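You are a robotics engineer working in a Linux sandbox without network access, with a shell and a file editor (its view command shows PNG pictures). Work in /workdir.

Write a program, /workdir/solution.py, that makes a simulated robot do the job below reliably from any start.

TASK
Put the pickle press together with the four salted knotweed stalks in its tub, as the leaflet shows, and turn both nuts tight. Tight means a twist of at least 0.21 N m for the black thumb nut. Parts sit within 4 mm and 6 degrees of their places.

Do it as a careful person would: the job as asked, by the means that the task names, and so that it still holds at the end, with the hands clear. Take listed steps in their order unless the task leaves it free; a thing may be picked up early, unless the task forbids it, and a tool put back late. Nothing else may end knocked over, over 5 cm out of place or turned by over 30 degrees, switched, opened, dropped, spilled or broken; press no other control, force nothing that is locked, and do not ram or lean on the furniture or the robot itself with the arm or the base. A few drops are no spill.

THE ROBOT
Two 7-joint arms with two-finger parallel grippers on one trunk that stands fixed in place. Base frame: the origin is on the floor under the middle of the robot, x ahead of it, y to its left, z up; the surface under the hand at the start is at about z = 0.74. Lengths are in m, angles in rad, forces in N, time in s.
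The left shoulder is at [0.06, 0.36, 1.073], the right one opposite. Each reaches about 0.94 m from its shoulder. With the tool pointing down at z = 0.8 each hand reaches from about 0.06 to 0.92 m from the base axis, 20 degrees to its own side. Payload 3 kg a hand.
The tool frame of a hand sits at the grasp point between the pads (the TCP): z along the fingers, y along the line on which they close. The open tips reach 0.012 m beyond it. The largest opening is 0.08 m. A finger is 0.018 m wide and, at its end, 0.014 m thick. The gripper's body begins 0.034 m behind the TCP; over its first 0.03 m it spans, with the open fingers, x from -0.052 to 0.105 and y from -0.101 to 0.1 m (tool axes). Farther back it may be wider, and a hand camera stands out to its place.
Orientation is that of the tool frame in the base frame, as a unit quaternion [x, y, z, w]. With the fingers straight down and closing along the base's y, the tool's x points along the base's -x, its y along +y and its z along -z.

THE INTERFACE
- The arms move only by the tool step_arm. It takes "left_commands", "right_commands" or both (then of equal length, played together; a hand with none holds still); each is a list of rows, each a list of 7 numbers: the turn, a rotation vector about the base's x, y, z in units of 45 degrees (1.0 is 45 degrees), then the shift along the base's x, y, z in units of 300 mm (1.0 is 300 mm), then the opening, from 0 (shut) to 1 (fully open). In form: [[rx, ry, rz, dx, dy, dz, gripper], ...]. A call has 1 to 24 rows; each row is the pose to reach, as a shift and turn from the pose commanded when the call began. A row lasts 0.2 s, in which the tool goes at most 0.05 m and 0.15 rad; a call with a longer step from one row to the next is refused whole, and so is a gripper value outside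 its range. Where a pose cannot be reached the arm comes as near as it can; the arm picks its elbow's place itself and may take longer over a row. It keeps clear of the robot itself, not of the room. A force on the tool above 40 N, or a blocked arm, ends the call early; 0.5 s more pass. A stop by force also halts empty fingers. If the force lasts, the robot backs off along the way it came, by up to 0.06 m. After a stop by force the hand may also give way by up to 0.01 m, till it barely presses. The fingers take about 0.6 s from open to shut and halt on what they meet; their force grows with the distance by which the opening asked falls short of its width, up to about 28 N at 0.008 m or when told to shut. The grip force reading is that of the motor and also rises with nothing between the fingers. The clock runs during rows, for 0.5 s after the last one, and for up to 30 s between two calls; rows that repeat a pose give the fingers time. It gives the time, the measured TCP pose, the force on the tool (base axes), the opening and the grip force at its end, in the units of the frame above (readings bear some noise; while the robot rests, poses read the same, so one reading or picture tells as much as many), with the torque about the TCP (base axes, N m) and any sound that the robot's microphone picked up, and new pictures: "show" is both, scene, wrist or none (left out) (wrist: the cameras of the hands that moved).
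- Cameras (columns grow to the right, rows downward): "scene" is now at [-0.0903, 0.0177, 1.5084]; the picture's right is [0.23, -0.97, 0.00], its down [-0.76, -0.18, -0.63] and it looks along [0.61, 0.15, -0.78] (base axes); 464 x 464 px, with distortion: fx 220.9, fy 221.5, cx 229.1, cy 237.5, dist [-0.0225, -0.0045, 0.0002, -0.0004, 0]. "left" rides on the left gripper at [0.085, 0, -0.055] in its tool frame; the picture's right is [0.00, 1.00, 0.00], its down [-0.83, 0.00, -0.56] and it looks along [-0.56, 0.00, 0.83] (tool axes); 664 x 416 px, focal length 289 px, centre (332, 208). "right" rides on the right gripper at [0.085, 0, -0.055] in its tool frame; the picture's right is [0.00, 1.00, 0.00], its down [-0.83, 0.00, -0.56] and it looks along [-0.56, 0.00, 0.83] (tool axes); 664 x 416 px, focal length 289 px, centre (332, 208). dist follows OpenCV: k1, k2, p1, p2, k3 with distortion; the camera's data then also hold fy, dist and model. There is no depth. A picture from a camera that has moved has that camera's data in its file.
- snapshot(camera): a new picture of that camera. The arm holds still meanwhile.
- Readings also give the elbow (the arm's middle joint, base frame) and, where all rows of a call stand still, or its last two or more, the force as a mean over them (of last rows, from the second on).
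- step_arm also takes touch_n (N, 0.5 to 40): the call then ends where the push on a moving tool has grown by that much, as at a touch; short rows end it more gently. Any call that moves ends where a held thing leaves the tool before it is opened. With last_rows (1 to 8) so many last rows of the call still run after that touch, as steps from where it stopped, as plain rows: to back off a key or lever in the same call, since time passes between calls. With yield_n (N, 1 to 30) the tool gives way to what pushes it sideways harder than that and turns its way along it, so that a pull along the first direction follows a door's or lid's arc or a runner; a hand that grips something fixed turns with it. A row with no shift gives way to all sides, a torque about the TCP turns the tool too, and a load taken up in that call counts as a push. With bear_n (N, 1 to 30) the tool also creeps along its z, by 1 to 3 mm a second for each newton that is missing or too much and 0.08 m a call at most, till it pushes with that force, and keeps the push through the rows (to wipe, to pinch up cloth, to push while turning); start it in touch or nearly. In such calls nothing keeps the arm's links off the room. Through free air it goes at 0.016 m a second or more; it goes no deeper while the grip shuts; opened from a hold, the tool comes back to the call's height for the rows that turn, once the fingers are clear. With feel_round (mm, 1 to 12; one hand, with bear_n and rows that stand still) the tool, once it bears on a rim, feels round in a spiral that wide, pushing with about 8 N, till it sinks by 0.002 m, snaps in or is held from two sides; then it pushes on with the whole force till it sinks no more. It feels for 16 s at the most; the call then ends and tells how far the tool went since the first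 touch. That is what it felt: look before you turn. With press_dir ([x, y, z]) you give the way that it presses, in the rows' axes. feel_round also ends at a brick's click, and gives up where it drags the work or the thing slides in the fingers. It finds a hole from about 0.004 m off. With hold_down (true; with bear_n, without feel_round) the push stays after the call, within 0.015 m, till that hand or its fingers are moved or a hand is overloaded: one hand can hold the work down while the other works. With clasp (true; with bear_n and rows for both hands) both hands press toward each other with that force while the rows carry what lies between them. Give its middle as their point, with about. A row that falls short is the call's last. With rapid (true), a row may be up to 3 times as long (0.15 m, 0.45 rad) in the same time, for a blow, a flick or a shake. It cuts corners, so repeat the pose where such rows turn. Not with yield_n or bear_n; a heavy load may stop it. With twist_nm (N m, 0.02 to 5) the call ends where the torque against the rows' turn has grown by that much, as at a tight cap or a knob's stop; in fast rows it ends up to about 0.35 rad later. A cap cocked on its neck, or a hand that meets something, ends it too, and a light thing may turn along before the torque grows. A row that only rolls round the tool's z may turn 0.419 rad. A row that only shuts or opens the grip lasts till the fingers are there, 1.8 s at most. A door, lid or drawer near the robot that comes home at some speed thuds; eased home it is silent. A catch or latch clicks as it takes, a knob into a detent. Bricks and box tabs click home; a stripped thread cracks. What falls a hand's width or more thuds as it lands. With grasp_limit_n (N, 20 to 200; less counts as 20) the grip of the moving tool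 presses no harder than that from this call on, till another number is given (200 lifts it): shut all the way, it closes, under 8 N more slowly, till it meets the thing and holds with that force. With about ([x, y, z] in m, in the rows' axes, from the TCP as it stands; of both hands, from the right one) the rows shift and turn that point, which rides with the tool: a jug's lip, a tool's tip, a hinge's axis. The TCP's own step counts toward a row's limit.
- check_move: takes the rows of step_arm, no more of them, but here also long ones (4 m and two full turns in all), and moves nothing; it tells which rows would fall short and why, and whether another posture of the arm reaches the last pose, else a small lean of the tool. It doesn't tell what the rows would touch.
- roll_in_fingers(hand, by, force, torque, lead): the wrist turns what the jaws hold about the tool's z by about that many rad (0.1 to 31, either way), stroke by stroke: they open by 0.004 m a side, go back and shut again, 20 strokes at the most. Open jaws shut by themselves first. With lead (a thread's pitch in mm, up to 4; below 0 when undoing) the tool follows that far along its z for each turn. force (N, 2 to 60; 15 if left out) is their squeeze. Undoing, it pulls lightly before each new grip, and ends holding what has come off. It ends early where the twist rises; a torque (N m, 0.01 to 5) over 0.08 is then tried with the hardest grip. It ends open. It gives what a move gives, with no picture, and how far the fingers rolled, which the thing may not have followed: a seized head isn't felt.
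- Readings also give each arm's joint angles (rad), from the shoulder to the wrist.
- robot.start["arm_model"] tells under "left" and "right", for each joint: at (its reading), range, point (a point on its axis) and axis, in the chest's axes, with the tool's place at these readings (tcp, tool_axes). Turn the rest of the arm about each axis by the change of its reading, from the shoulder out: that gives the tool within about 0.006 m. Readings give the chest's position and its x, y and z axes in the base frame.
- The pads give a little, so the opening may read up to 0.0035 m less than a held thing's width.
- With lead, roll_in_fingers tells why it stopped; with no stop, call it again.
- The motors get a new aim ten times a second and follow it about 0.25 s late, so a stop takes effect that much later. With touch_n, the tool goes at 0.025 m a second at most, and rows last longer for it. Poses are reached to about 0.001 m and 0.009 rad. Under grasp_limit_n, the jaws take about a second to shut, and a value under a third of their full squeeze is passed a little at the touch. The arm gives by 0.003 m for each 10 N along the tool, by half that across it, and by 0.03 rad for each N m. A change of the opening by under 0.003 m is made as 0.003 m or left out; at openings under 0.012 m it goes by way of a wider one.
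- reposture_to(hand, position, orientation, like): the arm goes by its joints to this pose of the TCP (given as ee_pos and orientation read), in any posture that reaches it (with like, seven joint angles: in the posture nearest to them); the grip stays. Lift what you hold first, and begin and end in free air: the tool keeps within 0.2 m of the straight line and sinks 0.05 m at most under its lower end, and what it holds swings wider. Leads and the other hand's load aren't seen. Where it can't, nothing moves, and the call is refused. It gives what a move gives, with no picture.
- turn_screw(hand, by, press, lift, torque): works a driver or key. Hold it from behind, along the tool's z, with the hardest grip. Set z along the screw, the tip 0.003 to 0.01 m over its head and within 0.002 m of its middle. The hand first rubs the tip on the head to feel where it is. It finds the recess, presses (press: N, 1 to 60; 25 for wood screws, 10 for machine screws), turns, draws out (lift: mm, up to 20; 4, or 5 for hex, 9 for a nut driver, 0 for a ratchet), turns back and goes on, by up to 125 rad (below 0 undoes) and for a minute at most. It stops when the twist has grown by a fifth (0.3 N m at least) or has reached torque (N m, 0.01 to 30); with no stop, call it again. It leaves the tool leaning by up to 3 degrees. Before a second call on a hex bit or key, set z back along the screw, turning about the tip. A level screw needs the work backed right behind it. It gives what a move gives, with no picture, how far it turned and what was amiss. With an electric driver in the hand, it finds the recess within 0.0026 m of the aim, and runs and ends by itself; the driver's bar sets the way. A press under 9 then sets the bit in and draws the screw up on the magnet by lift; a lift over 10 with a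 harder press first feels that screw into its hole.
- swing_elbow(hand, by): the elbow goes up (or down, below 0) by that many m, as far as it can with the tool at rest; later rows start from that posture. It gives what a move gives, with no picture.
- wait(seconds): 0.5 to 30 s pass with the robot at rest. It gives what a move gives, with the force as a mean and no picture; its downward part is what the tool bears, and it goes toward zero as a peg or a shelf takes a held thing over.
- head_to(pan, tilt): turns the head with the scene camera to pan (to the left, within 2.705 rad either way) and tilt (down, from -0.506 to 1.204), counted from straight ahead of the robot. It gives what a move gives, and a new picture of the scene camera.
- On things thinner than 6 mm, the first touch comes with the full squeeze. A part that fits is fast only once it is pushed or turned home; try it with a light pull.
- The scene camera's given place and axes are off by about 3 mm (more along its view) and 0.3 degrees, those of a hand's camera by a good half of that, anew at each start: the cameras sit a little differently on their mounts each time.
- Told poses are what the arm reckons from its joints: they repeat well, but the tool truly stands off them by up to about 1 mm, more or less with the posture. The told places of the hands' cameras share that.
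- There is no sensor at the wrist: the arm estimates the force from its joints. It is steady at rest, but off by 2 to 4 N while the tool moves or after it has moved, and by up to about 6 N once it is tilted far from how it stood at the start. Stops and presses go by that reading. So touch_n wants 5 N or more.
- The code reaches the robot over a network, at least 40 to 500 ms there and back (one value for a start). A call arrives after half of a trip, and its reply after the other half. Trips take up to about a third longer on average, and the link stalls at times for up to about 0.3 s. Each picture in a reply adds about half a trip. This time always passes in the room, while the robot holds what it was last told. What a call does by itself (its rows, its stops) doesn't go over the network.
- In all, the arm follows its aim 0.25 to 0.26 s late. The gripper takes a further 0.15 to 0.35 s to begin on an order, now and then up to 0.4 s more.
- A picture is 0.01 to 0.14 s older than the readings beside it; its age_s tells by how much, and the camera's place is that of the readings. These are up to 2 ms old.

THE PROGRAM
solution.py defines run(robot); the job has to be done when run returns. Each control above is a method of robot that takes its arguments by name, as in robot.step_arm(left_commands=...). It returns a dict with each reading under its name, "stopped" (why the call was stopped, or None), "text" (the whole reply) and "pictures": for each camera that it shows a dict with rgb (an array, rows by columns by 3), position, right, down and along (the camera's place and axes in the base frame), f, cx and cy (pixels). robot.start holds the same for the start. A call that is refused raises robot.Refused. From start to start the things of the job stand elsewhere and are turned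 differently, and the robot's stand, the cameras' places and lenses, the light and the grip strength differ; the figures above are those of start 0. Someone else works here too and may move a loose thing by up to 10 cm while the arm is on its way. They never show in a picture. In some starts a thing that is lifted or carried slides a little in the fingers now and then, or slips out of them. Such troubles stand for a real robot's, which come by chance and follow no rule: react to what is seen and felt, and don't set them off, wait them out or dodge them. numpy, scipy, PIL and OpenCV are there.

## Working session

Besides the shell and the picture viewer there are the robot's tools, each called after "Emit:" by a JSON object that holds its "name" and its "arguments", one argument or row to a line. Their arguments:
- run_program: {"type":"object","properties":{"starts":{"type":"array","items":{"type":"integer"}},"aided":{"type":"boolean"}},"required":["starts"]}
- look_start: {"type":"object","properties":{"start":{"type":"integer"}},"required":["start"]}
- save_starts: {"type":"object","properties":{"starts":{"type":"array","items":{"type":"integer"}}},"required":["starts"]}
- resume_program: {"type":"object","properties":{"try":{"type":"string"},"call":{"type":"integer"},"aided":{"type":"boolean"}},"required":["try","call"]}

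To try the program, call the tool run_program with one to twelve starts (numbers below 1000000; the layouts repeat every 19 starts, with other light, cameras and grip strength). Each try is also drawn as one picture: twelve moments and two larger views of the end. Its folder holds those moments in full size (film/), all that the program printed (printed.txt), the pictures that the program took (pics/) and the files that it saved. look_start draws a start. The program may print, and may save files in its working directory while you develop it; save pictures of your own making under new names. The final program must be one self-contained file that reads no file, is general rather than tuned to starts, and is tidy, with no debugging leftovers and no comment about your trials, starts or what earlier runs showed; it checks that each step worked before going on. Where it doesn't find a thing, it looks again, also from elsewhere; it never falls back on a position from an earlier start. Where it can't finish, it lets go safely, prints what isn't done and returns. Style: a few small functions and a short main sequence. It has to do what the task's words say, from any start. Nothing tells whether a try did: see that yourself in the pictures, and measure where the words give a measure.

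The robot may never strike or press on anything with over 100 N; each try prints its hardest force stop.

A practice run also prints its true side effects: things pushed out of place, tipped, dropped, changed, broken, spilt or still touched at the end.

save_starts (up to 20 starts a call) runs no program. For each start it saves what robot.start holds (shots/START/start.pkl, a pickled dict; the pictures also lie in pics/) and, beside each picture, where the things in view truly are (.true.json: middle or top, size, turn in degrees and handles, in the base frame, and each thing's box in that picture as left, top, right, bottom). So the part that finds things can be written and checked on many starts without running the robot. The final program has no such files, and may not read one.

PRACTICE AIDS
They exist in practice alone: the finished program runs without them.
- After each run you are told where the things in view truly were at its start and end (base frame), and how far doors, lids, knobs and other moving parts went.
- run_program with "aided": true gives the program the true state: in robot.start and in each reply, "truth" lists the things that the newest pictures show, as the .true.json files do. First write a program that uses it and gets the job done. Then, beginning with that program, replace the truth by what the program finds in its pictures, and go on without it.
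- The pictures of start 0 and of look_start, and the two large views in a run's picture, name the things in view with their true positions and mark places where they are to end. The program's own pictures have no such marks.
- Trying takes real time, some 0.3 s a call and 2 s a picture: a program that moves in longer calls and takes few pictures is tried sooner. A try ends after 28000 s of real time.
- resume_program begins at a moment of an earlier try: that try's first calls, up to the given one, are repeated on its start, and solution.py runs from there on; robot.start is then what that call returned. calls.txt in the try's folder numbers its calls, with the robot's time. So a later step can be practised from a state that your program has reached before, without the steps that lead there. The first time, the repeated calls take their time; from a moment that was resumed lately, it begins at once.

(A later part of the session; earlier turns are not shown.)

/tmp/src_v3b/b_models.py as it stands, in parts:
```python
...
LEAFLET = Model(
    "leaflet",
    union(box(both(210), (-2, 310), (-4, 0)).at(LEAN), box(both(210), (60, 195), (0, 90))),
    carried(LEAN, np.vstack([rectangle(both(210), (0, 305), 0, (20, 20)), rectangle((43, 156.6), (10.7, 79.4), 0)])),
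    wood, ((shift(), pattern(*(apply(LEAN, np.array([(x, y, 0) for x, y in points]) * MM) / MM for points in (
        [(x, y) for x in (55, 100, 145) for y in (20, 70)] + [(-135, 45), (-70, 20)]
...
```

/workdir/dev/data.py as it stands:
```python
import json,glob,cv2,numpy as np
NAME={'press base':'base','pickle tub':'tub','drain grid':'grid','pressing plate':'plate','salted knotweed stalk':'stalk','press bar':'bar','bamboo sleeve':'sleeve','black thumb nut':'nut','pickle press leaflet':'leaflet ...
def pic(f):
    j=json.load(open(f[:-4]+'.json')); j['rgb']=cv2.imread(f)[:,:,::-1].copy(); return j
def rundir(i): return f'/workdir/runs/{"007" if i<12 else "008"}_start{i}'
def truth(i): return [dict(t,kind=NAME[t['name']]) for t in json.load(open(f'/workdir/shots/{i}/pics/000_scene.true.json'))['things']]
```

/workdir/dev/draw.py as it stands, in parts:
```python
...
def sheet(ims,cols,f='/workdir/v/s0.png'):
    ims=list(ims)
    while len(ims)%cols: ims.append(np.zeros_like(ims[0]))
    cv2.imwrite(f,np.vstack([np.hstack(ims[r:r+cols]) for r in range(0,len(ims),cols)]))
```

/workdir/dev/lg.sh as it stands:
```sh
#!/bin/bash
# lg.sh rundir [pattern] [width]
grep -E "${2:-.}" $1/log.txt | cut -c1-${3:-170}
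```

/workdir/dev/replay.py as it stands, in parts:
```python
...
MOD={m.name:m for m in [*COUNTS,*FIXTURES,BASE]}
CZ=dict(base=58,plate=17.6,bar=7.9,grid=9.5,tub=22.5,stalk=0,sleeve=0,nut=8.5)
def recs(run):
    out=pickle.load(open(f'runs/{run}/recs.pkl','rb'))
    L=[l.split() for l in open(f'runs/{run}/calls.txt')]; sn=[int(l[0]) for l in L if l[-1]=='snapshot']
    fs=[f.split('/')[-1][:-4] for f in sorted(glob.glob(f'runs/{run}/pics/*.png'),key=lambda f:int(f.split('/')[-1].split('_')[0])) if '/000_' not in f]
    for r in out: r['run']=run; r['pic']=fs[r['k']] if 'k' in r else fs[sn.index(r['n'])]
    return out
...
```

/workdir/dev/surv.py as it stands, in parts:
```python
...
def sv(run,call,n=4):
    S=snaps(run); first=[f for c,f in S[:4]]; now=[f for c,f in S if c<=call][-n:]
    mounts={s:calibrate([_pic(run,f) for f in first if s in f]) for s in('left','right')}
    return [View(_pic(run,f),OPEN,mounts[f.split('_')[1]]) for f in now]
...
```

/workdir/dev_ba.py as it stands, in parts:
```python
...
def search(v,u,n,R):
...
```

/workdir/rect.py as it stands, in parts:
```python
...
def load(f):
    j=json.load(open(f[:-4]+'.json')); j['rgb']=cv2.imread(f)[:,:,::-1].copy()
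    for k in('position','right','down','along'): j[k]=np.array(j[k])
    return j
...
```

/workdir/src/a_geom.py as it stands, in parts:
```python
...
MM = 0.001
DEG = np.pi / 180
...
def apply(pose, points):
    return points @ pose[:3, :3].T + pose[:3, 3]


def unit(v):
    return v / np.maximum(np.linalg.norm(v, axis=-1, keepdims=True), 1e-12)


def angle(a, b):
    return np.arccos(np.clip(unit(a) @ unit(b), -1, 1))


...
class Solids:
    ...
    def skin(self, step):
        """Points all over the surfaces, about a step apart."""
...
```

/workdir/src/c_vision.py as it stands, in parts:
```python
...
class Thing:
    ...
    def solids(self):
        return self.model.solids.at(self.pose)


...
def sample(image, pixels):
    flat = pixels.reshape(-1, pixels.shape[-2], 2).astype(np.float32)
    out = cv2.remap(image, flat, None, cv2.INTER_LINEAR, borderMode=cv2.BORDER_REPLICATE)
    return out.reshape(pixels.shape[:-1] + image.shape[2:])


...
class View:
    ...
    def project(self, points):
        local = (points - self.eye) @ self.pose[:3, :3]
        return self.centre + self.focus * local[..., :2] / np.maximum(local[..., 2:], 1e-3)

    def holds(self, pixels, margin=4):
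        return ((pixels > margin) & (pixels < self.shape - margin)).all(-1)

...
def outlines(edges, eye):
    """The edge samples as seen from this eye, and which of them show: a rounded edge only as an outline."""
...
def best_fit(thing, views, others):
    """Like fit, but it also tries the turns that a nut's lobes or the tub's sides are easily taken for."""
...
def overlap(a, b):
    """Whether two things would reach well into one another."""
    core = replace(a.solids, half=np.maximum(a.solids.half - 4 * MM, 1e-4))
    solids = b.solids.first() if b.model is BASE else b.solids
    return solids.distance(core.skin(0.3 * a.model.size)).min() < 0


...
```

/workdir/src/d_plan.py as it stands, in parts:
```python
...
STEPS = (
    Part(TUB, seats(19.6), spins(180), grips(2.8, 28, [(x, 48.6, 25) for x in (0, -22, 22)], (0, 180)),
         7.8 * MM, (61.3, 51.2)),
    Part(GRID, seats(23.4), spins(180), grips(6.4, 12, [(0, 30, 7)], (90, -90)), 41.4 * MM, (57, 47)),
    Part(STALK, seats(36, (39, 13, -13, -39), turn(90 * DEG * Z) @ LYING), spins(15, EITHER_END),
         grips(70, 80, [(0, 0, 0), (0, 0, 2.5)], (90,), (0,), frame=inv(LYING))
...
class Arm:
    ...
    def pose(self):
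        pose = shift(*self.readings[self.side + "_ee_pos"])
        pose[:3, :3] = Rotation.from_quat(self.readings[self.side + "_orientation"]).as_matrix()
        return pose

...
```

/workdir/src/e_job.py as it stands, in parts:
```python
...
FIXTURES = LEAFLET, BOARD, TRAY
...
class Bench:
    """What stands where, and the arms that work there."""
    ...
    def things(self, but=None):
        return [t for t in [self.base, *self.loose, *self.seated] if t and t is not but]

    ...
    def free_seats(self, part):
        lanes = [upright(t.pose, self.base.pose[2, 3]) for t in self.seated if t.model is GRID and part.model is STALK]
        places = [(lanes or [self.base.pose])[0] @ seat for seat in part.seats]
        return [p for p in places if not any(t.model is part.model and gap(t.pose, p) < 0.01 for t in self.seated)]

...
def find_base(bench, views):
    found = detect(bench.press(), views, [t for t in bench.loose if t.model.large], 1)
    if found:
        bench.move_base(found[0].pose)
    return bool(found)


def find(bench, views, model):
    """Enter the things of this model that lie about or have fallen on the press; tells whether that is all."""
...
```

```bash
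cd /workdir && cat dev/hook.py dev/surv.py dev/replay.py dev/ed.py dev/build.py
```

```text
# ---- DEV HOOKS
import pickle, traceback, time as _time
class _S: n=0; k=-1; t=0; truth=None; pic=None; recs=[]; log=None; rd={}; old=[]; hook=None; el=dict(left=.55,right=.47)
def _log(*a):
    if _S.log is None: _S.log=open('log.txt','w',buffering=1)
    print(f'[{_S.n} {_S.t:.0f}s]',*a,file=_S.log)
class _Proxy:
    def __init__(s,r): s._r=r; s.start=r.start; s.Refused=r.Refused
    def __getattr__(s,k):
        def f(**kw):
            _S.n+=1; r=_S.hook(s._r,kw) if _S.hook and k=='step_arm' else getattr(s._r,k)(**kw); _S.t=r.get('t',_S.t)
            if r.get('truth'):
                _S.truth=r['truth']
                if k=='snapshot': _S.old=(_S.old+[r['truth']])[-4:]
            if k=='snapshot': _S.k+=1; _S.pic=f"{_S.n:03d}_{kw['camera']}"
            if k=='check_move' and 'fall short' in r['text']: _log('  check:',r['text'][:230])
            if k=='step_arm':
                h='left' if 'left_commands' in kw else 'right'
                for hh in('left','right'):
                    y=abs(r[hh+'_elbow'][1])
                    if y>_S.el[hh]+0.015: _S.el[hh]=y; _log('  elbow',hh,r[hh+'_elbow'],'tool',r[hh+'_ee_pos'])
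                ex={a:b for a,b in r.items() if not a.startswith(('left','right','chest','head','pic','stopped')) and a not in('t','text','stopped','truth')}
                if r['stopped'] or any('allow' not in e and 'so far' not in e for e in ex): _log('  step',{a:b for a,b in kw.items() if 'commands' not in a},(r['stopped'] or '')[:90],{a:b for a,b in ex.items() if 'allow' not in a and 'so far' not in a} or '','T',r[h+'_wrist_torque'][2],'F',r[h+'_wrist_force'],'w',r[h+'_gripper_width'],'q7',r[h+'_joint angles'][6],'z',r[h+'_ee_pos'][2])
            return r
        return f
_NAME={'press base':'base','pickle tub':'tub','drain grid':'grid','pressing plate':'plate','salted knotweed stalk':'stalk','press bar':'bar','bamboo sleeve':'sleeve','black thumb nut':'nut'}
_CZ=dict(base=58,plate=17.6,bar=7.9,grid=9.5,tub=22.5,stalk=0,sleeve=0,nut=8.5)
def _err(model,pose):
    T=[t for t in _S.truth or [] if _NAME.get(t['name'])==model.name]
    if not T: return ''
    c=apply(pose,_CZ[model.name]*MM*Z); t=min(T,key=lambda t:np.linalg.norm(c-t['centre']))
    return f"err{((c-t['centre'])*1e3).round(1)} yaw{t['yaw']:.0f}"
def _d(a,b): return f"d{((b[:3,3]-a[:3,3])*1e3).round(1)} r{(rotvec(a,b)/DEG).round(1)}"
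def _wrap(name,after=None,before=None,owner=None):
    f=getattr(owner,name) if owner else globals()[name]
    def g(*a,**k):
        s=before(*a,**k) if before else None
        r=f(*a,**k)
        if after: after(r,s,*a,**k)
        return r
    if owner: setattr(owner,name,g)
    else: globals()[name]=g
np.set_printoptions(suppress=True,linewidth=200)
def _refit_after(r,s,model,pose,spreads,views,others,*a):
    view=views[0]
    if len(views)>1: return _log(f' recheck {model.name} m'+'/'.join(f'{m:.2f}' for m in _S.ms),_d(pose,r.pose),_err(model,r.pose))
    _S.recs.append(dict(n=_S.n,k=_S.k,pic=_S.pic,model=model.name,pose=pose,spreads=spreads,others=[(o.pose,o.half,o.round) for o in others],mount=inv(view.tool)@view.pose,width=_S.width,out=r.pose,match=r.match,truth=_S.truth))
    _log(f" refit {model.name if model in COUNTS or model is BASE else 'press'}{'' if others else ' held'} m"+'/'.join(f'{m:.2f}' for m in _S.ms),_d(pose,r.pose),_err(model,r.pose))
_S.ms=[]
_wrap('best_fit',lambda r,s,*a:_S.ms.append(r.match))
_wrap('refit',_refit_after,lambda *a:_S.ms.clear())
_wrap('look',before=lambda arm:setattr(_S,'width',arm.width),owner=Arm)
_wrap('pick',lambda r,s,b,p:_log(' picked',r,p.arm.width),lambda b,p:_log(f"PICK {p.thing.model.name} {p.arm.side} at {p.start[:3,3].round(3)} g{[i for q in STEPS for i,g in enumerate(q.grips) if g is p.grip]} cost {p.cost:.1f} lean {angle((p.start@p.grip.pose)[:3,2],-Z)/DEG:.0f},{angle((p.goal@p.grip.pose)[:3,2],-Z)/DEG:.0f}"))
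_wrap('insert',lambda r,s,b,arm,seat:_log(' insert',r,_d(b.base.pose@seat,arm.pose@arm.held.pose)))
_wrap('find_way_in',lambda r,s,arm,tool:_log(' wayin',r,'calls',_S.n-s[0],'from',s[1],'to',_d(tool,arm.pose)),lambda arm,tool:(_S.n,_d(tool,arm.pose)))
_wrap('identify',lambda r,s,b,p:_log('identify',r,' '.join(f'{t.model.name[:3]}{t.match:.2f}' for t in b.loose),'seated',len(b.seated),'|',' '.join(t.model.name+_err(t.model,t.pose) for t in b.things() if t.model.name in _CZ and _err(t.model,t.pose) and np.abs(eval(','.join(_err(t.model,t.pose).split(']')[0][4:].split()))).max()>3)))
_wrap('set_down',before=lambda b,arm,goal,*a:_log('SET DOWN',goal[:3,3].round(3)))
_wrap('tighten',before=lambda b,n:_log('TIGHTEN'))
_wrap('check_nut',lambda r,s,b,arm,nut:_log(f' nut height {r*1e3:.2f} count {over_bar(b,nut.pose)*1e3:.2f}'))
_S.tw=[]
_wrap('twist',lambda r,s,arm,by,**k:_S.tw.append((by/DEG,r)),owner=Arm)
_wrap('draw_up',lambda r,s,arm,last,idle:_log(f' draw_up {r} idle {idle:.2f} turned {(s-arm.yaw(arm.pose))/DEG:.0f}',' '.join(f'{t-idle:.2f}'+"'"*(b>3) for b,t in _S.tw[-14:]),'w',arm.width,'Fz',arm.readings[arm.side+'_wrist_force'][2]),lambda arm,*a:(_S.tw.clear(),arm.yaw(arm.pose))[1])
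_wrap('propped',lambda r,s,t,*a:r is t or _log(f' propped {t.model.name} {t.match:.2f}->{r.match:.2f}',_d(t.pose,r.pose),_err(t.model,t.pose),_err(t.model,r.pose)))
_wrap('lead_in',lambda r,s,arm,tool:_log(' lead_in',r,_d(tool,arm.pose)))
_wrap('__init__',before=lambda s,m:_log('TROUBLE',m),owner=Trouble)
_run=run
def run(robot):
    try: _run(_Proxy(robot))
    except Exception: _log(traceback.format_exc()); print('CRASH',traceback.format_exc()[-300:])
    finally: _log('END'); pickle.dump(_S.recs,open('recs.pkl','wb'))
# replay a survey from recorded pictures: sv(run, call) -> bench, views
exec(open('dev/replay.py').read())
np.set_printoptions(suppress=True,linewidth=200)
def snaps(run):
    L=[l.split() for l in open(f'runs/{run}/calls.txt')]; sn=[int(l[0]) for l in L if l[-1]=='snapshot']
    fs=[f.split('/')[-1][:-4] for f in sorted(glob.glob(f'runs/{run}/pics/*.png'),key=lambda f:int(f.split('/')[-1].split('_')[0])) if '/000_' not in f]
    return list(zip(sn,fs))
def sv(run,call,n=4):
    S=snaps(run); first=[f for c,f in S[:4]]; now=[f for c,f in S if c<=call][-n:]
    mounts={s:calibrate([_pic(run,f) for f in first if s in f]) for s in('left','right')}
    return [View(_pic(run,f),OPEN,mounts[f.split('_')[1]]) for f in now]
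class FakeRobot: start={'chest position':[0,0,1.073],'left_ee_pos':[.41,.6,1.05],'right_ee_pos':[.41,-.42,1.05],'left_orientation':[0,1,0,0],'right_orientation':[0,1,0,0]}
def bench_of(views):
    b=Bench(FakeRobot)
    for m in (LEAFLET,BOARD,TRAY): find(b,views,m)
    find_base(b,views); return b
import sys,pickle,glob; sys.path[:0]=['dev','.']
from data import *; from build import source; import draw
exec(source('f'))
MOD={m.name:m for m in [*COUNTS,*FIXTURES,BASE]}
CZ=dict(base=58,plate=17.6,bar=7.9,grid=9.5,tub=22.5,stalk=0,sleeve=0,nut=8.5)
def recs(run):
    out=pickle.load(open(f'runs/{run}/recs.pkl','rb'))
    L=[l.split() for l in open(f'runs/{run}/calls.txt')]; sn=[int(l[0]) for l in L if l[-1]=='snapshot']
    fs=[f.split('/')[-1][:-4] for f in sorted(glob.glob(f'runs/{run}/pics/*.png'),key=lambda f:int(f.split('/')[-1].split('_')[0])) if '/000_' not in f]
    for r in out: r['run']=run; r['pic']=fs[r['k']] if 'k' in r else fs[sn.index(r['n'])]
    return out
@lru_cache(30)
def _pic(run,name): return pic(f"runs/{run}/pics/{name}.png")
def view_of(r): return View(_pic(r['run'],r['pic']),r['width'],r['mount'])
def others(r): return [Solids(*o) for o in r['others']]
def terr(r,pose):
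    T=[t for t in r['truth'] or [] if NAME.get(t['name'])==r['model']]
    if not T: return np.full(3,np.nan)
    c=apply(pose,CZ[r['model']]*MM*Z); t=min(T,key=lambda t:np.linalg.norm(c-t['centre'])); return (c-t['centre'])*1e3
def show(rs,cols=4,size=380,f='/workdir/v/s0.png',key='out',**k):
    ims=[]
    for r in rs:
        im=draw.overlay(globals(),view_of(r),Thing(MOD[r['model']],r[key],None,r['match']),others(r),size=size,**k); cv2.putText(im,f"{r['run'][-7:]} {r['n']}",(3,30),0,.45,(255,255,0),1); ims.append(im)
    draw.sheet(ims,cols,f)
def edit(p,*pairs):
    p='/workdir/src/'+p; s=open(p).read()
    for a,b in pairs:
        assert s.count(a)==1,(p,s.count(a),a[:60]); s=s.replace(a,b)
    open(p,'w').write(s)
def swap(p,start,end,new):
    p='/workdir/src/'+p; s=open(p).read(); a=s.index(start); b=s.index(end,a) if end else len(s); open(p,'w').write(s[:a]+new+s[b:])
import glob,sys
def source(upto='z'): return ''.join(open(f).read() for f in sorted(glob.glob('/workdir/src/*.py')) if f.split('/')[-1][0]<=upto)
if __name__=='__main__':
    s=source(); print(len(s.split('\n')),'lines')
    if 'final' not in sys.argv: s+=open('/workdir/dev/hook.py').read()
    for f in sys.argv[1:]:
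        if f.endswith('.py'): s+=open(f).read()
    compile(s,'s','exec'); open('/workdir/solution.py','w').write(s)
```

```bash
cd /workdir && for s in 0 2 4 5 6 7; do echo "== $s"; dev/lg.sh runs/025_start$s 'DROP|TRUTH|TROUBLE|propped|PICK|SET DOWN' 200 | tail -12; done
```

```text
== 0
[286 434s]   TRUTH plate [([0.402, 0.132, 0.767], 0, [0.749, 0.785])] found [[0.402, 0.132, 0.75]]
[289 443s] PICK plate left at [0.402 0.132 0.75 ] g[0] cost 0.1 lean 1,0
[317 475s] PICK sleeve left at [ 0.457 -0.171  0.779] g[0] cost 1.2 lean 0,0
[340 510s] PICK sleeve right at [ 0.512 -0.113  0.751] g[5] cost 9.1 lean 42,48
[347 523s] SET DOWN [0.49  0.157 0.78 ]
[350 524s] DROP sleeve [0.5029, -0.0251, 0.8924]
[350 528s] TROUBLE the sleeve slipped out of the fingers
[364 549s]   TRUTH sleeve [([0.493, -0.132, 0.75], 90, [0.736, 0.763]), ([0.543, -0.009, 0.791], 0, [0.76, 0.821])] found [[0.494, -0.132, 0.75]]
[367 561s] PICK nut right at [ 0.406 -0.18   0.749] g[0] cost 0.1 lean 0,0
[375 574s] SET DOWN [ 0.451 -0.401  0.74 ]
[384 585s] TROUBLE no sleeve can be taken
[397 606s] TROUBLE no sleeve can be taken
== 2
[177 248s] TROUBLE the stalk slipped out of the fingers
[191 263s]   TRUTH stalk [([0.52, 0.023, 0.748], 0, [0.74, 0.757]), ([0.53, 0.161, 0.748], 0, [0.74, 0.757]), ([0.445, 0.232, 0.757], 10, [0.748, 0.767]), ([0.462, 0.136, 0.748], 82, [0.739, 0.758])] 
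[194 276s] PICK stalk left at [0.445 0.231 0.757] g[0] cost 2.2 lean 0,0
[215 297s] PICK stalk left at [0.53  0.159 0.748] g[0] cost 2.2 lean 0,0
[225 309s] DROP stalk [0.418, -0.0147, 0.8925]
[225 314s] TROUBLE the stalk slipped out of the fingers
[239 330s]   TRUTH stalk [([0.52, 0.023, 0.748], 0, [0.74, 0.757]), ([0.423, 0.01, 0.799], 43, [0.77, 0.828]), ([0.398, 0.047, 0.776], 8, [0.767, 0.786]), ([0.462, 0.136, 0.748], 82, [0.739, 0.758])] 
[242 345s] PICK stalk left at [ 0.413 -0.035  0.852] g[0] cost 2.4 lean 8,0
[245 350s] TROUBLE the stalk is not where it was
[260 378s] PICK stalk left at [ 0.413 -0.037  0.854] g[0] cost 2.4 lean 9,0
[263 381s] TROUBLE the stalk is not where it was
[278 410s] PICK stalk left at [ 0.41  -0.035  0.845] g[0] cost 2.6 lean 12,0
== 4
[427 570s] DROP sleeve [0.4075, -0.0127, 0.9438]
[427 573s] TROUBLE the sleeve slipped out of the fingers
[440 587s]   TRUTH sleeve [([0.32, -0.109, 0.791], 0, [0.76, 0.821]), ([0.388, -0.076, 0.824], 0, [0.793, 0.854])] found [[0.387, -0.081, 0.832]]
[443 597s] PICK sleeve right at [ 0.387 -0.081  0.832] g[0] cost 0.9 lean 1,0
[464 619s] PICK bar right at [ 0.365 -0.293  0.749] g[10] cost 0.7 lean 1,0
[483 642s] PICK nut right at [ 0.355 -0.229  0.749] g[0] cost 0.1 lean 0,0
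[494 655s] DROP nut [0.3192, -0.1098, 0.8973]
[494 658s] TROUBLE the nut slipped out of the fingers
[508 676s]   TRUTH nut [([0.28, -0.158, 0.748], 180, [0.74, 0.757]), ([0.24, -0.213, 0.748], 0, [0.74, 0.757])] found [[0.239, -0.212, 0.74], [0.28, -0.157, 0.757]]
[511 684s] PICK nut left at [ 0.239 -0.212  0.74 ] g[0] cost 0.8 lean 0,0
[532 711s] TROUBLE no nut can be taken
[544 724s] TROUBLE no nut can be taken
== 5
[370 507s] PICK bar right at [ 0.385 -0.245  0.749] g[0] cost 0.5 lean 0,0
[381 520s] DROP bar [0.479, -0.0043, 0.8969]
[381 525s] TROUBLE the bar slipped out of the fingers
[395 546s]   TRUTH bar [([0.568, -0.031, 0.754], 24, [0.74, 0.768])] found [[0.367, -0.044, 0.836]]
[398 554s] PICK bar left at [ 0.367 -0.044  0.836] g[0] cost 0.3 lean 3,0
[401 559s] TROUBLE the bar is not where it was
[425 603s] TROUBLE no bar can be taken
[437 626s] TROUBLE no bar can be taken
[452 654s] PICK bar left at [ 0.367 -0.045  0.841] g[0] cost 0.3 lean 5,0
[455 660s] TROUBLE the bar is not where it was
[479 706s] TROUBLE no bar can be taken
[503 756s] TROUBLE no bar can be taken
== 6
[190 228s]   TRUTH plate [([0.437, 0.094, 0.773], 6, [0.749, 0.796])] found []
[196 243s]   TRUTH plate [([0.437, 0.094, 0.773], 6, [0.749, 0.796])] found []
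[196 243s] TROUBLE no plate can be taken
[208 264s]   TRUTH plate [([0.437, 0.094, 0.773], 6, [0.749, 0.796])] found [[0.409, -0.075, 0.843]]
[211 272s] PICK plate left at [ 0.409 -0.075  0.843] g[0] cost 0.2 lean 2,0
[214 277s] TROUBLE the plate is not where it was
[238 318s] TROUBLE no plate can be taken
[253 349s] PICK plate left at [ 0.407 -0.067  0.82 ] g[0] cost 0.3 lean 3,0
[256 354s] TROUBLE the plate is not where it was
[271 377s] PICK plate left at [ 0.409 -0.075  0.843] g[0] cost 0.2 lean 2,0
[274 382s] TROUBLE the plate is not where it was
[289 405s] PICK plate left at [ 0.417 -0.06   0.803] g[0] cost 0.2 lean 7,0
== 7
[15 21s] PICK tub left at [0.488 0.357 0.75 ] g[0] cost 0.2 lean 0,0
[43 54s] PICK grid left at [0.369 0.371 0.749] g[0] cost 1.5 lean 1,0
[54 68s] DROP grid [0.4105, 0.2378, 0.8986]
[54 71s] TROUBLE the grid slipped out of the fingers
[68 88s]   TRUTH grid [([0.378, 0.31, 0.763], 4, [0.749, 0.777])] found [[0.383, 0.335, 0.749]]
[71 98s] PICK grid left at [0.383 0.335 0.749] g[0] cost 1.5 lean 0,0
[91 123s] TROUBLE the grid slipped out of the fingers
[105 144s]   TRUTH grid [([0.409, -0.002, 0.798], 28, [0.764, 0.832])] found [[0.411, -0.035, 0.81]]
[108 156s] PICK grid left at [ 0.411 -0.035  0.81 ] g[0] cost 3.1 lean 10,0
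[111 161s] TROUBLE the grid is not where it was
[136 212s] TROUBLE no grid can be taken
[160 269s] TROUBLE no grid can be taken
```

```bash
cd /workdir && cat > /tmp/a.py <<'E'
exec(open('dev/surv.py').read())
import cv2
ims=[]
for run,call,c in [('025_start0',397,(0.493,-0.132,.75)),('025_start2',239,(0.423,0.01,.8)),('025_start4',544,(0.28,-0.158,.75)),('025_start5',395,(0.568,-0.031,.754)),('025_start6',190,(0.437,0.094,.773)),('025_start7',105,(0.409,0,.798))]:
    V=sv(run,call,4)
    V=sorted(V,key=lambda v:np.linalg.norm(v.project(np.array(c))-v.centre))[:2]
    for v in V:
        p=v.project(np.array(c)).astype(int); im=np.pad(v.image,((120,120),(120,120),(0,0)))[p[1]+120-90:p[1]+120+90,p[0]+120-110:p[0]+120+110]
        im=cv2.resize(np.clip(im,0,255).astype(np.uint8),(396,324),interpolation=cv2.INTER_CUBIC); cv2.putText(im,run[-6:],(3,15),0,.5,(255,255,0),1); ims.append(im)
draw.sheet(ims,4,'/workdir/v/s0.png')
E
python3 /tmp/a.py
```

```text
Traceback (most recent call last):
  File "/tmp/a.py", line 9, in <module>
    im=cv2.resize(np.clip(im,0,255).astype(np.uint8),(396,324),interpolation=cv2.INTER_CUBIC); cv2.putText(im,run[-6:],(3,15),0,.5,(255,255,0),1); ims.append(im)
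cv2.error: OpenCV(4.12.0) /io/opencv/modules/imgproc/src/resize.cpp:4208: error: (-215:Assertion failed) !ssize.empty() in function 'resize'
```

View /workdir/v/s0.png

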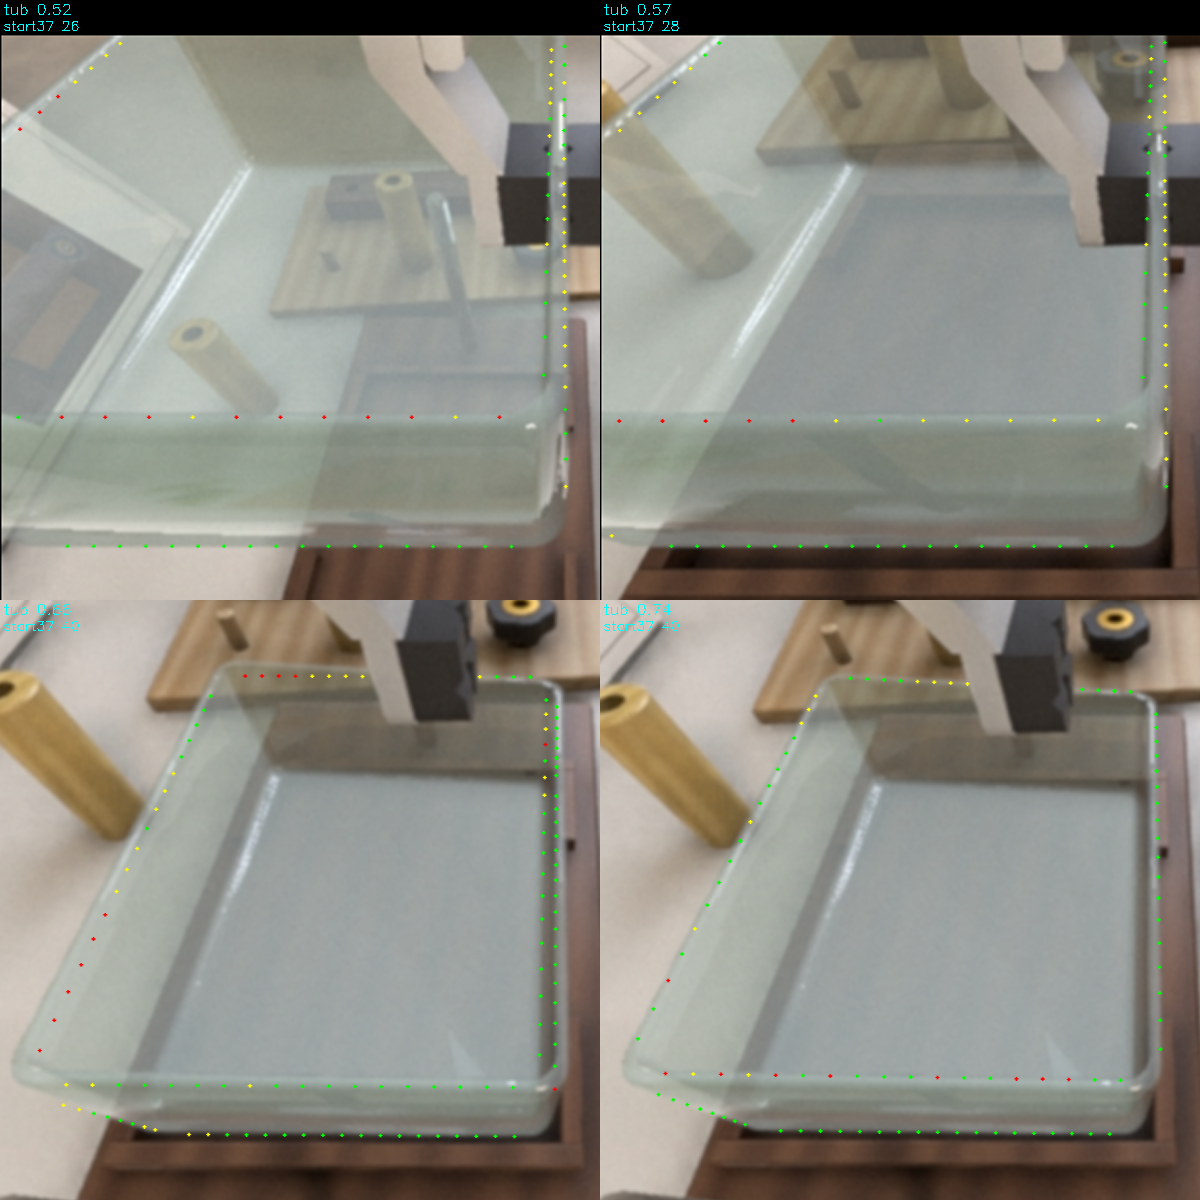

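```bash
cd /workdir && sed -i 's/p=v.project(np.array(c)).astype(int);/p=np.clip(v.project(np.array(c)),0,v.shape).astype(int);/' /tmp/a.py && python3 /tmp/a.py
```

```text
(no output)
```

View /workdir/v/s0.png

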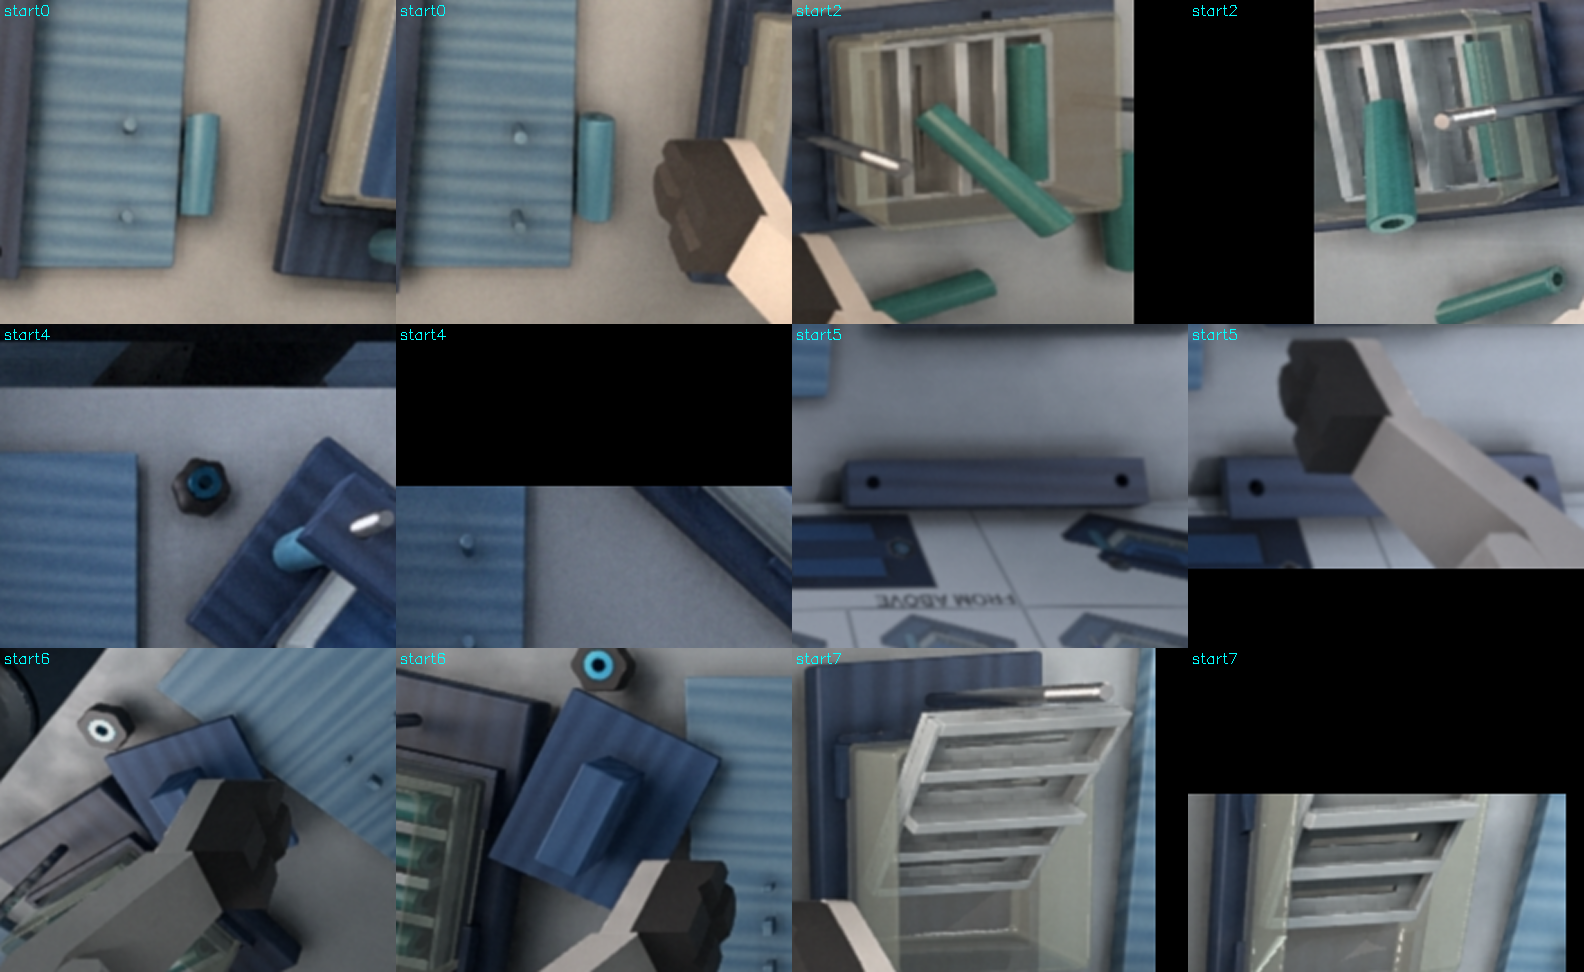

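```bash
cd /workdir && for d in runs/0*_start*; do [ -f $d/log.txt ] || continue; python3 - $d <<'E'
import sys,re
L=open(sys.argv[1]+'/log.txt').read().split('\n')
for i,l in enumerate(L):
    if 'slipped out' in l and not any('DROP' in x for x in L[max(0,i-3):i]):
        pk=[x for x in L[:i] if 'PICK' in x]
        print(sys.argv[1][5:],l[:70],'|',pk[-1][:75] if pk else '')
E
done; ls -d runs/0*_start* | wc -l; ls runs | cut -c1-3 | uniq -c | tr '\n' ' '
```

```text
019_start19 [156 177s] TROUBLE the plate slipped out of the fingers | [146 165s] PICK plate left at [0.345 0.178 0.749] g[0] cost 0.1 lean 1,0
021_start39 [206 228s] TROUBLE the sleeve slipped out of the fingers | [197 217s] PICK sleeve right at [ 0.431 -0.242  0.779] g[0] cost 1.4 lean 0
024_start29 [70 93s] TROUBLE the grid slipped out of the fingers | [60 79s] PICK grid left at [0.337 0.376 0.746] g[2] cost 3.2 lean 18,12
024_start38 [50 73s] TROUBLE the grid slipped out of the fingers | [40 57s] PICK grid left at [0.359 0.348 0.749] g[0] cost 1.5 lean 0,0
025_start7 [91 123s] TROUBLE the grid slipped out of the fingers | [71 98s] PICK grid left at [0.383 0.335 0.749] g[0] cost 1.5 lean 0,0
80
      1 002       1 003       1 004       1 005       1 006      12 007       7 008       2 009       1 010       4 011      12 012       1 013       1 014       1 015       1 016       1 017       1 018       4 019       1 020      10 021       1 022       1 023       6 024       8 025 
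```

```bash
cd /workdir && cat > dev/drops.py <<'E'
# survey views after each drop, with truth
exec(open('dev/surv.py').read())
import re,time,ast
def cases():
    out=[]
    for run in sorted(glob.glob('runs/025_*'))+sorted(glob.glob('runs/02[6-9]_*'))+sorted(glob.glob('runs/03*_*')):
        L=open(run+'/log.txt').read().split('\n'); seen=set()
        for i,l in enumerate(L):
            m=re.match(r'\[(\d+) \d+s\]   TRUTH (\w+) (\[.*\]) found',l)
            if m and (m[2],m[3]) not in seen:
                idl=[x for x in L[i-2:i+2] if 'identify' in x]
                seen.add((m[2],m[3])); out.append((run[5:],int(m[1]),m[2],ast.literal_eval(m[3]),int(re.search(r'seated (\d+)',idl[0])[1]) if idl else 0))
    return out
def setup(run,call,name,seated,n=4):
    V=sv(run,call,n); b=Bench(FakeRobot)
    for m in FIXTURES: find(b,V,m)
    find_base(b,V)
    if not b.base: return V,b
    k=0
    for part in STEPS:
        if part.model.name==name: break
        for s in b.free_seats(part): b.seated.append(Thing(part.model,s))
    find_base(b,V)
    return V,b
def centre(t): return apply(t.pose,CZ[t.model.name]*MM*Z)
def tilt(t): return angle(t.pose[:3,2],Z)/DEG
E
cat > /tmp/a.py <<'E'
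exec(open('dev/drops.py').read())
for run,call,name,c in [('025_start2',239,'stalk',(0.423,0.01,.799)),('025_start5',395,'bar',(0.568,-0.031,.754)),('025_start6',190,'plate',(0.437,0.094,.773)),('025_start7',105,'grid',(0.409,-0.002,.798))]:
    V,b=setup(run,call,name,0); M=MOD[name]; print('==',run,name,c)
    others=[t.solids for t in b.things() if not t.model.clear]
    for where in on_table,on_press:
        for score,g in itertools.islice(where(M,V,b.things()),7):
            t=best_fit(g,V,others); print(where.__name__,f'{score:.2f} m{t.match:.2f}',((centre(g)-c)*1e3).round(),((centre(t)-c)*1e3).round(),f'{tilt(t):.0f}',[o.model.name for o in b.things() if o.model.cue is M.cue and overlap(g,o)],[o.model.name for o in b.things() if overlap(t,o)])
E
python3 /tmp/a.py
```

```text
== 025_start2 stalk (0.423, 0.01, 0.799)
on_table 0.88 m0.69 [ 96.  12. -51.] [ 97.  12. -51.] 90 [] []
on_table 0.84 m0.77 [ 39. 126. -51.] [ 40. 125. -51.] 90 [] []
on_table 0.51 m0.53 [-24.  60. -32.] [-16.  47. -32.] 90 [] ['tub', 'grid']
on_table 0.40 m0.34 [ 27.  99. -32.] [ 33. 105. -32.] 90 [] []
on_table 0.37 m0.83 [-27.  12. -32.] [-32.  23. -32.] 90 [] ['tub', 'grid']
on_table 0.37 m0.24 [114.  48. -51.] [118.  50. -51.] 90 [] []
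on_table 0.36 m0.45 [  9.  93. -32.] [ 22.  97. -32.] 90 [] []
on_press 0.81 m0.42 [-1. 48. 49.] [-0. 46. 46.] 92 [] []
on_press 0.81 m0.66 [-22. -21.  41.] [-24. -21.  38.] 91 [] []
on_press 0.80 m0.62 [-10. -48.  57.] [-11. -45.  55.] 100 [] []
on_press 0.80 m0.41 [ 2. 54. 57.] [-1. 54. 55.] 94 [] []
on_press 0.80 m0.68 [-22. -15.  33.] [-24. -12.  28.] 90 [] []
on_press 0.79 m0.59 [ -7. -39.  49.] [ -9. -38.  46.] 97 [] []
on_press 0.79 m0.77 [-28. -30.  49.] [-35. -29.  45.] 89 [] []
== 025_start5 bar (0.568, -0.031, 0.754)
on_table 0.67 m0.48 [-217.   14.   13.] [-216.   12.   13.] 0 [] ['tub', 'grid', 'stalk', 'stalk']
on_table 0.64 m0.63 [-7. -1. -6.] [-3.  0. -6.] 0 [] []
on_table 0.63 m0.50 [-217.   35.   13.] [-216.   39.   13.] 3 [] ['tub', 'grid', 'stalk', 'stalk', 'stalk']
on_table 0.58 m0.41 [-178.  -70.   13.] [-183.  -71.   13.] 1 [] ['sleeve']
on_table 0.57 m0.31 [-154.  -67.   13.] [-152.  -70.   13.] 1 [] ['sleeve']
on_table 0.56 m0.44 [-205.  -70.   13.] [-199.  -71.   13.] 1 [] ['sleeve']
on_table 0.56 m0.26 [-133.  -70.   13.] [-131.  -70.   13.] 1 [] ['sleeve']
on_press 0.75 m0.44 [-193.   33.  102.] [-200.   34.   99.] 6 [] []
on_press 0.74 m0.56 [-208.  -18.   94.] [-201.  -13.   90.] 3 [] []
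on_press 0.73 m0.48 [-211.   -6.   62.] [-197.   -5.   60.] 2 [] []
on_press 0.72 m0.39 [-211.   78.   70.] [-199.   74.   72.] 2 [] []
on_press 0.71 m0.40 [-211.   87.   86.] [-202.   89.   88.] 6 [] []
on_press 0.71 m0.45 [-208.   99.  102.] [-207.  100.  109.] 5 [] []
on_press 0.70 m0.37 [-211.   -9.   70.] [-200.  -11.   71.] 16 [] []
== 025_start6 plate (0.437, 0.094, 0.773)
on_table 0.59 m0.46 [  6.   1. -10.] [  2.  -5. -10.] 7 [] []
on_table 0.57 m0.61 [ -26. -141.    4.] [ -24. -135.    3.] 5 [] ['base', 'tub', 'grid', 'stalk']
on_table 0.53 m0.46 [ 331. -138.  -15.] [ 339. -140.  -15.] 0 [] []
on_table 0.53 m0.33 [ 307. -150.  -15.] [ 308. -148.  -15.] 0 [] []
on_table 0.52 m0.65 [  82. -162.    4.] [  75. -158.    3.] 1 [] ['tub', 'stalk']
on_table 0.49 m0.51 [-14.  -1.  -1.] [-10.   1.  -1.] 4 [] []
on_table 0.47 m0.55 [-221. -303.  -15.] [-223. -305.  -15.] 0 [] []
on_press 0.57 m0.51 [  69. -184.   29.] [  66. -182.   32.] 9 [] ['stalk', 'stalk']
on_press 0.57 m0.50 [  66. -190.   37.] [  64. -187.   37.] 8 [] []
on_press 0.56 m0.52 [  72. -169.   29.] [  71. -163.   26.] 3 [] ['tub']
on_press 0.56 m0.43 [  66. -175.   37.] [  67. -179.   32.] 8 [] ['tub']
on_press 0.55 m0.51 [  54. -172.   45.] [  62. -170.   43.] 11 [] ['tub']
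on_press 0.54 m0.58 [  66. -172.   21.] [  67. -168.   13.] 8 [] ['tub', 'grid', 'stalk', 'stalk', 'stalk']
on_press 0.53 m0.50 [  27. -193.   77.] [  16. -187.   81.] 12 [] []
== 025_start7 grid (0.409, -0.002, 0.798)
on_table 0.71 m0.29 [ -79. -168.  -40.] [ -76. -175.  -39.] 2 [] []
on_table 0.70 m0.33 [ -79. -195.  -40.] [ -76. -188.  -39.] 2 [] []
on_table 0.69 m0.27 [ -79. -213.  -40.] [ -76. -226.  -39.] 1 [] []
on_table 0.67 m0.29 [ -79. -237.  -40.] [ -76. -230.  -39.] 1 [] []
on_table 0.66 m0.19 [-111.  -85.  -38.] [-107.  -94.  -38.] 11 [] []
on_table 0.65 m0.19 [-91. 122. -42.] [-92. 120. -42.] 8 [] []
on_table 0.63 m0.20 [-93. 100. -35.] [-92.  99. -35.] 13 [] []
on_press 0.85 m0.49 [  5. -31.  19.] [  3. -33.  21.] 10 [] []
on_press 0.82 m0.41 [  5. -28.  11.] [  4. -29.   8.] 5 [] ['tub']
on_press 0.81 m0.36 [ -4. -31.  35.] [-10. -30.  30.] 11 [] []
on_press 0.79 m0.30 [-67.  -4.  35.] [-68.   5.  37.] 4 [] []
on_press 0.79 m0.36 [ -4. -28.  27.] [-10. -31.  25.] 14 [] []
on_press 0.77 m0.34 [-7. 11. 35.] [-12.  16.  32.] 2 [] []
on_press 0.77 m0.31 [-64. -10.  43.] [-65.   1.  43.] 9 [] []
```

```bash
cd /workdir && python3 - <<'E'
import glob,re,numpy as np,collections
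n=collections.Counter()
for f in sorted(glob.glob('runs/0*_start*/log.txt')):
    if int(f[5:8])<19: continue
    L=open(f).read().split('\n'); out=[]; first=False
    for l in L:
        if 'PICK' in l: first=True
        m=re.search(r'refit (\w+) held m(\S+) d\[(.*?)\] r\[(.*?)\]',l)
        if m:
            d=np.array(m[3].split(),float); r=np.array(m[4].split(),float)
            if first: n[m[1]]+=1
            if abs(d[2])>2.5 or np.linalg.norm(r[:2])>4: out.append(f"{m[1]}{'' if first else '*'} {d[2]:.0f}mm {np.linalg.norm(r[:2]):.0f}°")
            first=False
        if 'slipped out' in l and not any('DROP' in x and x.split()[0]==l.split()[0] for x in L): out.append('OUT '+l.split()[4])
    print(f[5:-8],out)
print(n)
E
```

```text
019_start19 ['stalk* -3mm 3°', 'OUT plate', 'sleeve -3mm 1°', 'bar -6mm 0°']
019_start28 []
019_start32 ['bar* 5mm 0°']
019_start33 []
021_start21 ['tub -5mm 2°']
021_start26 []
021_start29 []
021_start30 ['sleeve 2mm 4°']
021_start32 []
021_start35 []
021_start36 []
021_start37 []
021_start38 ['plate -6mm 1°']
021_start39 ['OUT sleeve']
024_start29 ['OUT grid', 'stalk* -4mm 4°', 'sleeve -3mm 2°']
024_start32 []
024_start37 []
024_start38 ['OUT grid']
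024_start40 []
024_start41 []
025_start0 ['tub 8mm 2°', 'grid 3mm 1°']
025_start1 []
025_start2 []
025_start3 []
025_start4 ['sleeve -3mm 0°']
025_start5 ['sleeve* 1mm 5°']
025_start6 []
025_start7 ['OUT grid']
Counter({'stalk': 99, 'sleeve': 55, 'nut': 44, 'grid': 33, 'tub': 30, 'plate': 23, 'bar': 22})
```

```bash
cd /workdir && cat > dev/hunt.py <<'E'
def evidence(view, model, things):
    """Per pixel: the doubled direction of the edges there, the model's colour, and whether it is in plain view."""
    level = view.image.mean(2, keepdims=True) + 20
    gx, gy = (cv2.Sobel(view.image, -1, *d) / (8 * level) for d in ((1, 0), (0, 1)))
    doubled = np.dstack([(gx * gx - gy * gy).mean(2), 2 * (gx * gy).mean(2)])
    doubled /= np.linalg.norm(doubled, axis=2, keepdims=True) + P['sat'] ** 2
    free = np.pad(view.free([t.solids for t in things if t.model in (LEAFLET, model)])[2:-2, 2:-2], 2)
    return np.dstack([doubled, np.clip(model.cue(*view.colour), 0, 1), np.ones_like(free)]) * free[..., None]

P=dict(sat=0.015,n=40000,prior=0.5)
def hunt(model, views, things):
    rng=np.random.default_rng(0)
    maps=[evidence(v,model,things) for v in views]
    edges=rng.permutation(model.edges)[:60]; body=rng.permutation(model.solids.skin(0.15*model.size))[:24]
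    mid=model.solids.pose[0,:3,3]; body=mid+0.85*(body-mid)
    def merit(poses,blur):
        R,T=poses[:,:3,:3].transpose(0,2,1),poses[:,None,:3,3]
        E=np.concatenate([edges[:,:3]@R+T,edges[:,3:6]@R,edges[:,6:]@R],2).reshape(-1,9); B=body@R+T
        e=w=c=u=0
        for v,m in zip(views,maps):
            m=cv2.GaussianBlur(m,(0,0),blur)
            o,shows=outlines(E,v.eye); o=o.reshape(len(poses),-1,9); px=v.project(o[...,:3]); d=unit(v.project(o[...,:3]+1e-4*o[...,3:6])-px)
            s=sample(m*1,px)*shows.reshape(len(poses),-1,1)*v.holds(px)[...,None]
            e=e+(s[...,0]*(d[...,1]**2-d[...,0]**2)-2*s[...,1]*d[...,0]*d[...,1]).mean(1); w=w+s[...,3].mean(1)
            px=v.project(B); s=sample(m,px)*v.holds(px)[...,None]; c=c+s[...,2].mean(1); u=u+s[...,3].mean(1)
        return e/(w+P['prior']),c/(u+P['prior'])
    return merit
E
cat > /tmp/a.py <<'E'
exec(open('dev/drops.py').read())
C=cases(); print(len(C))
for c in C: print(c[0][-6:],c[1],c[2],c[4],[(t[0],t[1]) for t in c[3]][:2] if c[2]!='stalk' else [t[0] for t in c[3] if t[0][2]>.752 and abs(t[0][2]-.776)>.0015])
E
python3 /tmp/a.py; python3 - <<'E'
import pickle
r=pickle.load(open('/workdir/runs/025_start7/recs.pkl','rb')); print([t for t in r[-1]['truth'] if 'grid' in t['name']])
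E
```

```text
32
start0 39 tub 0 [([0.479, 0.229, 0.787], 10)]
start0 107 grid 1 [([0.376, 0.276, 0.763], 4)]
start0 240 stalk 5 [[0.471, 0.201, 0.757]]
start0 286 plate 6 [([0.402, 0.132, 0.767], 0)]
start0 364 sleeve 8 [([0.493, -0.132, 0.75], 90), ([0.543, -0.009, 0.791], 0)]
start1 39 tub 0 [([0.418, 0.224, 0.784], 10)]
start1 193 tub 4 [([0.364, -0.033, 0.782], 0)]
start1 312 sleeve 8 [([0.443, -0.061, 0.791], 0), ([0.349, -0.109, 0.771], 0)]
start1 361 bar 9 [([0.388, -0.302, 0.757], 0)]
start1 407 nut 10 [([0.377, -0.248, 0.757], 0), ([0.241, -0.231, 0.748], 0)]
start2 38 tub 0 [([0.321, 0.04, 0.784], 18)]
start2 96 grid 1 [([0.41, 0.378, 0.758], 0)]
start2 124 grid 1 [([0.405, 0.253, 0.771], 7)]
start2 191 stalk 2 [[0.445, 0.232, 0.757]]
start2 239 stalk 3 [[0.423, 0.01, 0.799]]
start3 96 stalk 2 [[0.426, 0.21, 0.757]]
start3 202 stalk 5 []
start3 230 stalk 5 []
start4 39 tub 0 [([0.39, 0.169, 0.785], 6)]
start4 129 tub 0 [([0.372, -0.04, 0.786], 3)]
start4 213 stalk 2 [[0.424, 0.184, 0.757], [0.45, 0.185, 0.757]]
start4 276 stalk 3 [[0.422, 0.183, 0.757]]
start4 394 sleeve 7 [([0.473, -0.36, 0.771], 0), ([0.361, -0.159, 0.791], 0)]
start4 440 sleeve 8 [([0.32, -0.109, 0.791], 0), ([0.388, -0.076, 0.824], 0)]
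start4 508 nut 10 [([0.28, -0.158, 0.748], 180), ([0.24, -0.213, 0.748], 0)]
start5 90 grid 1 [([0.321, 0.428, 0.758], 0)]
start5 166 stalk 3 [[0.39, 0.229, 0.757]]
start5 348 sleeve 8 [([0.54, -0.07, 0.771], 0), ([0.398, 0.077, 0.791], 0)]
start5 395 bar 9 [([0.568, -0.031, 0.754], 24)]
start6 184 plate 6 [([0.437, 0.094, 0.773], 6)]
start7 68 grid 1 [([0.378, 0.31, 0.763], 4)]
start7 105 grid 1 [([0.409, -0.002, 0.798], 28)]
[{'name': 'drain grid', 'centre': [0.409, -0.002, 0.798], 'size': [0.111, 0.089, 0.019], 'yaw': 4.0, 'tilt': 28, 'foot_top_z': [0.764, 0.832]}]
```

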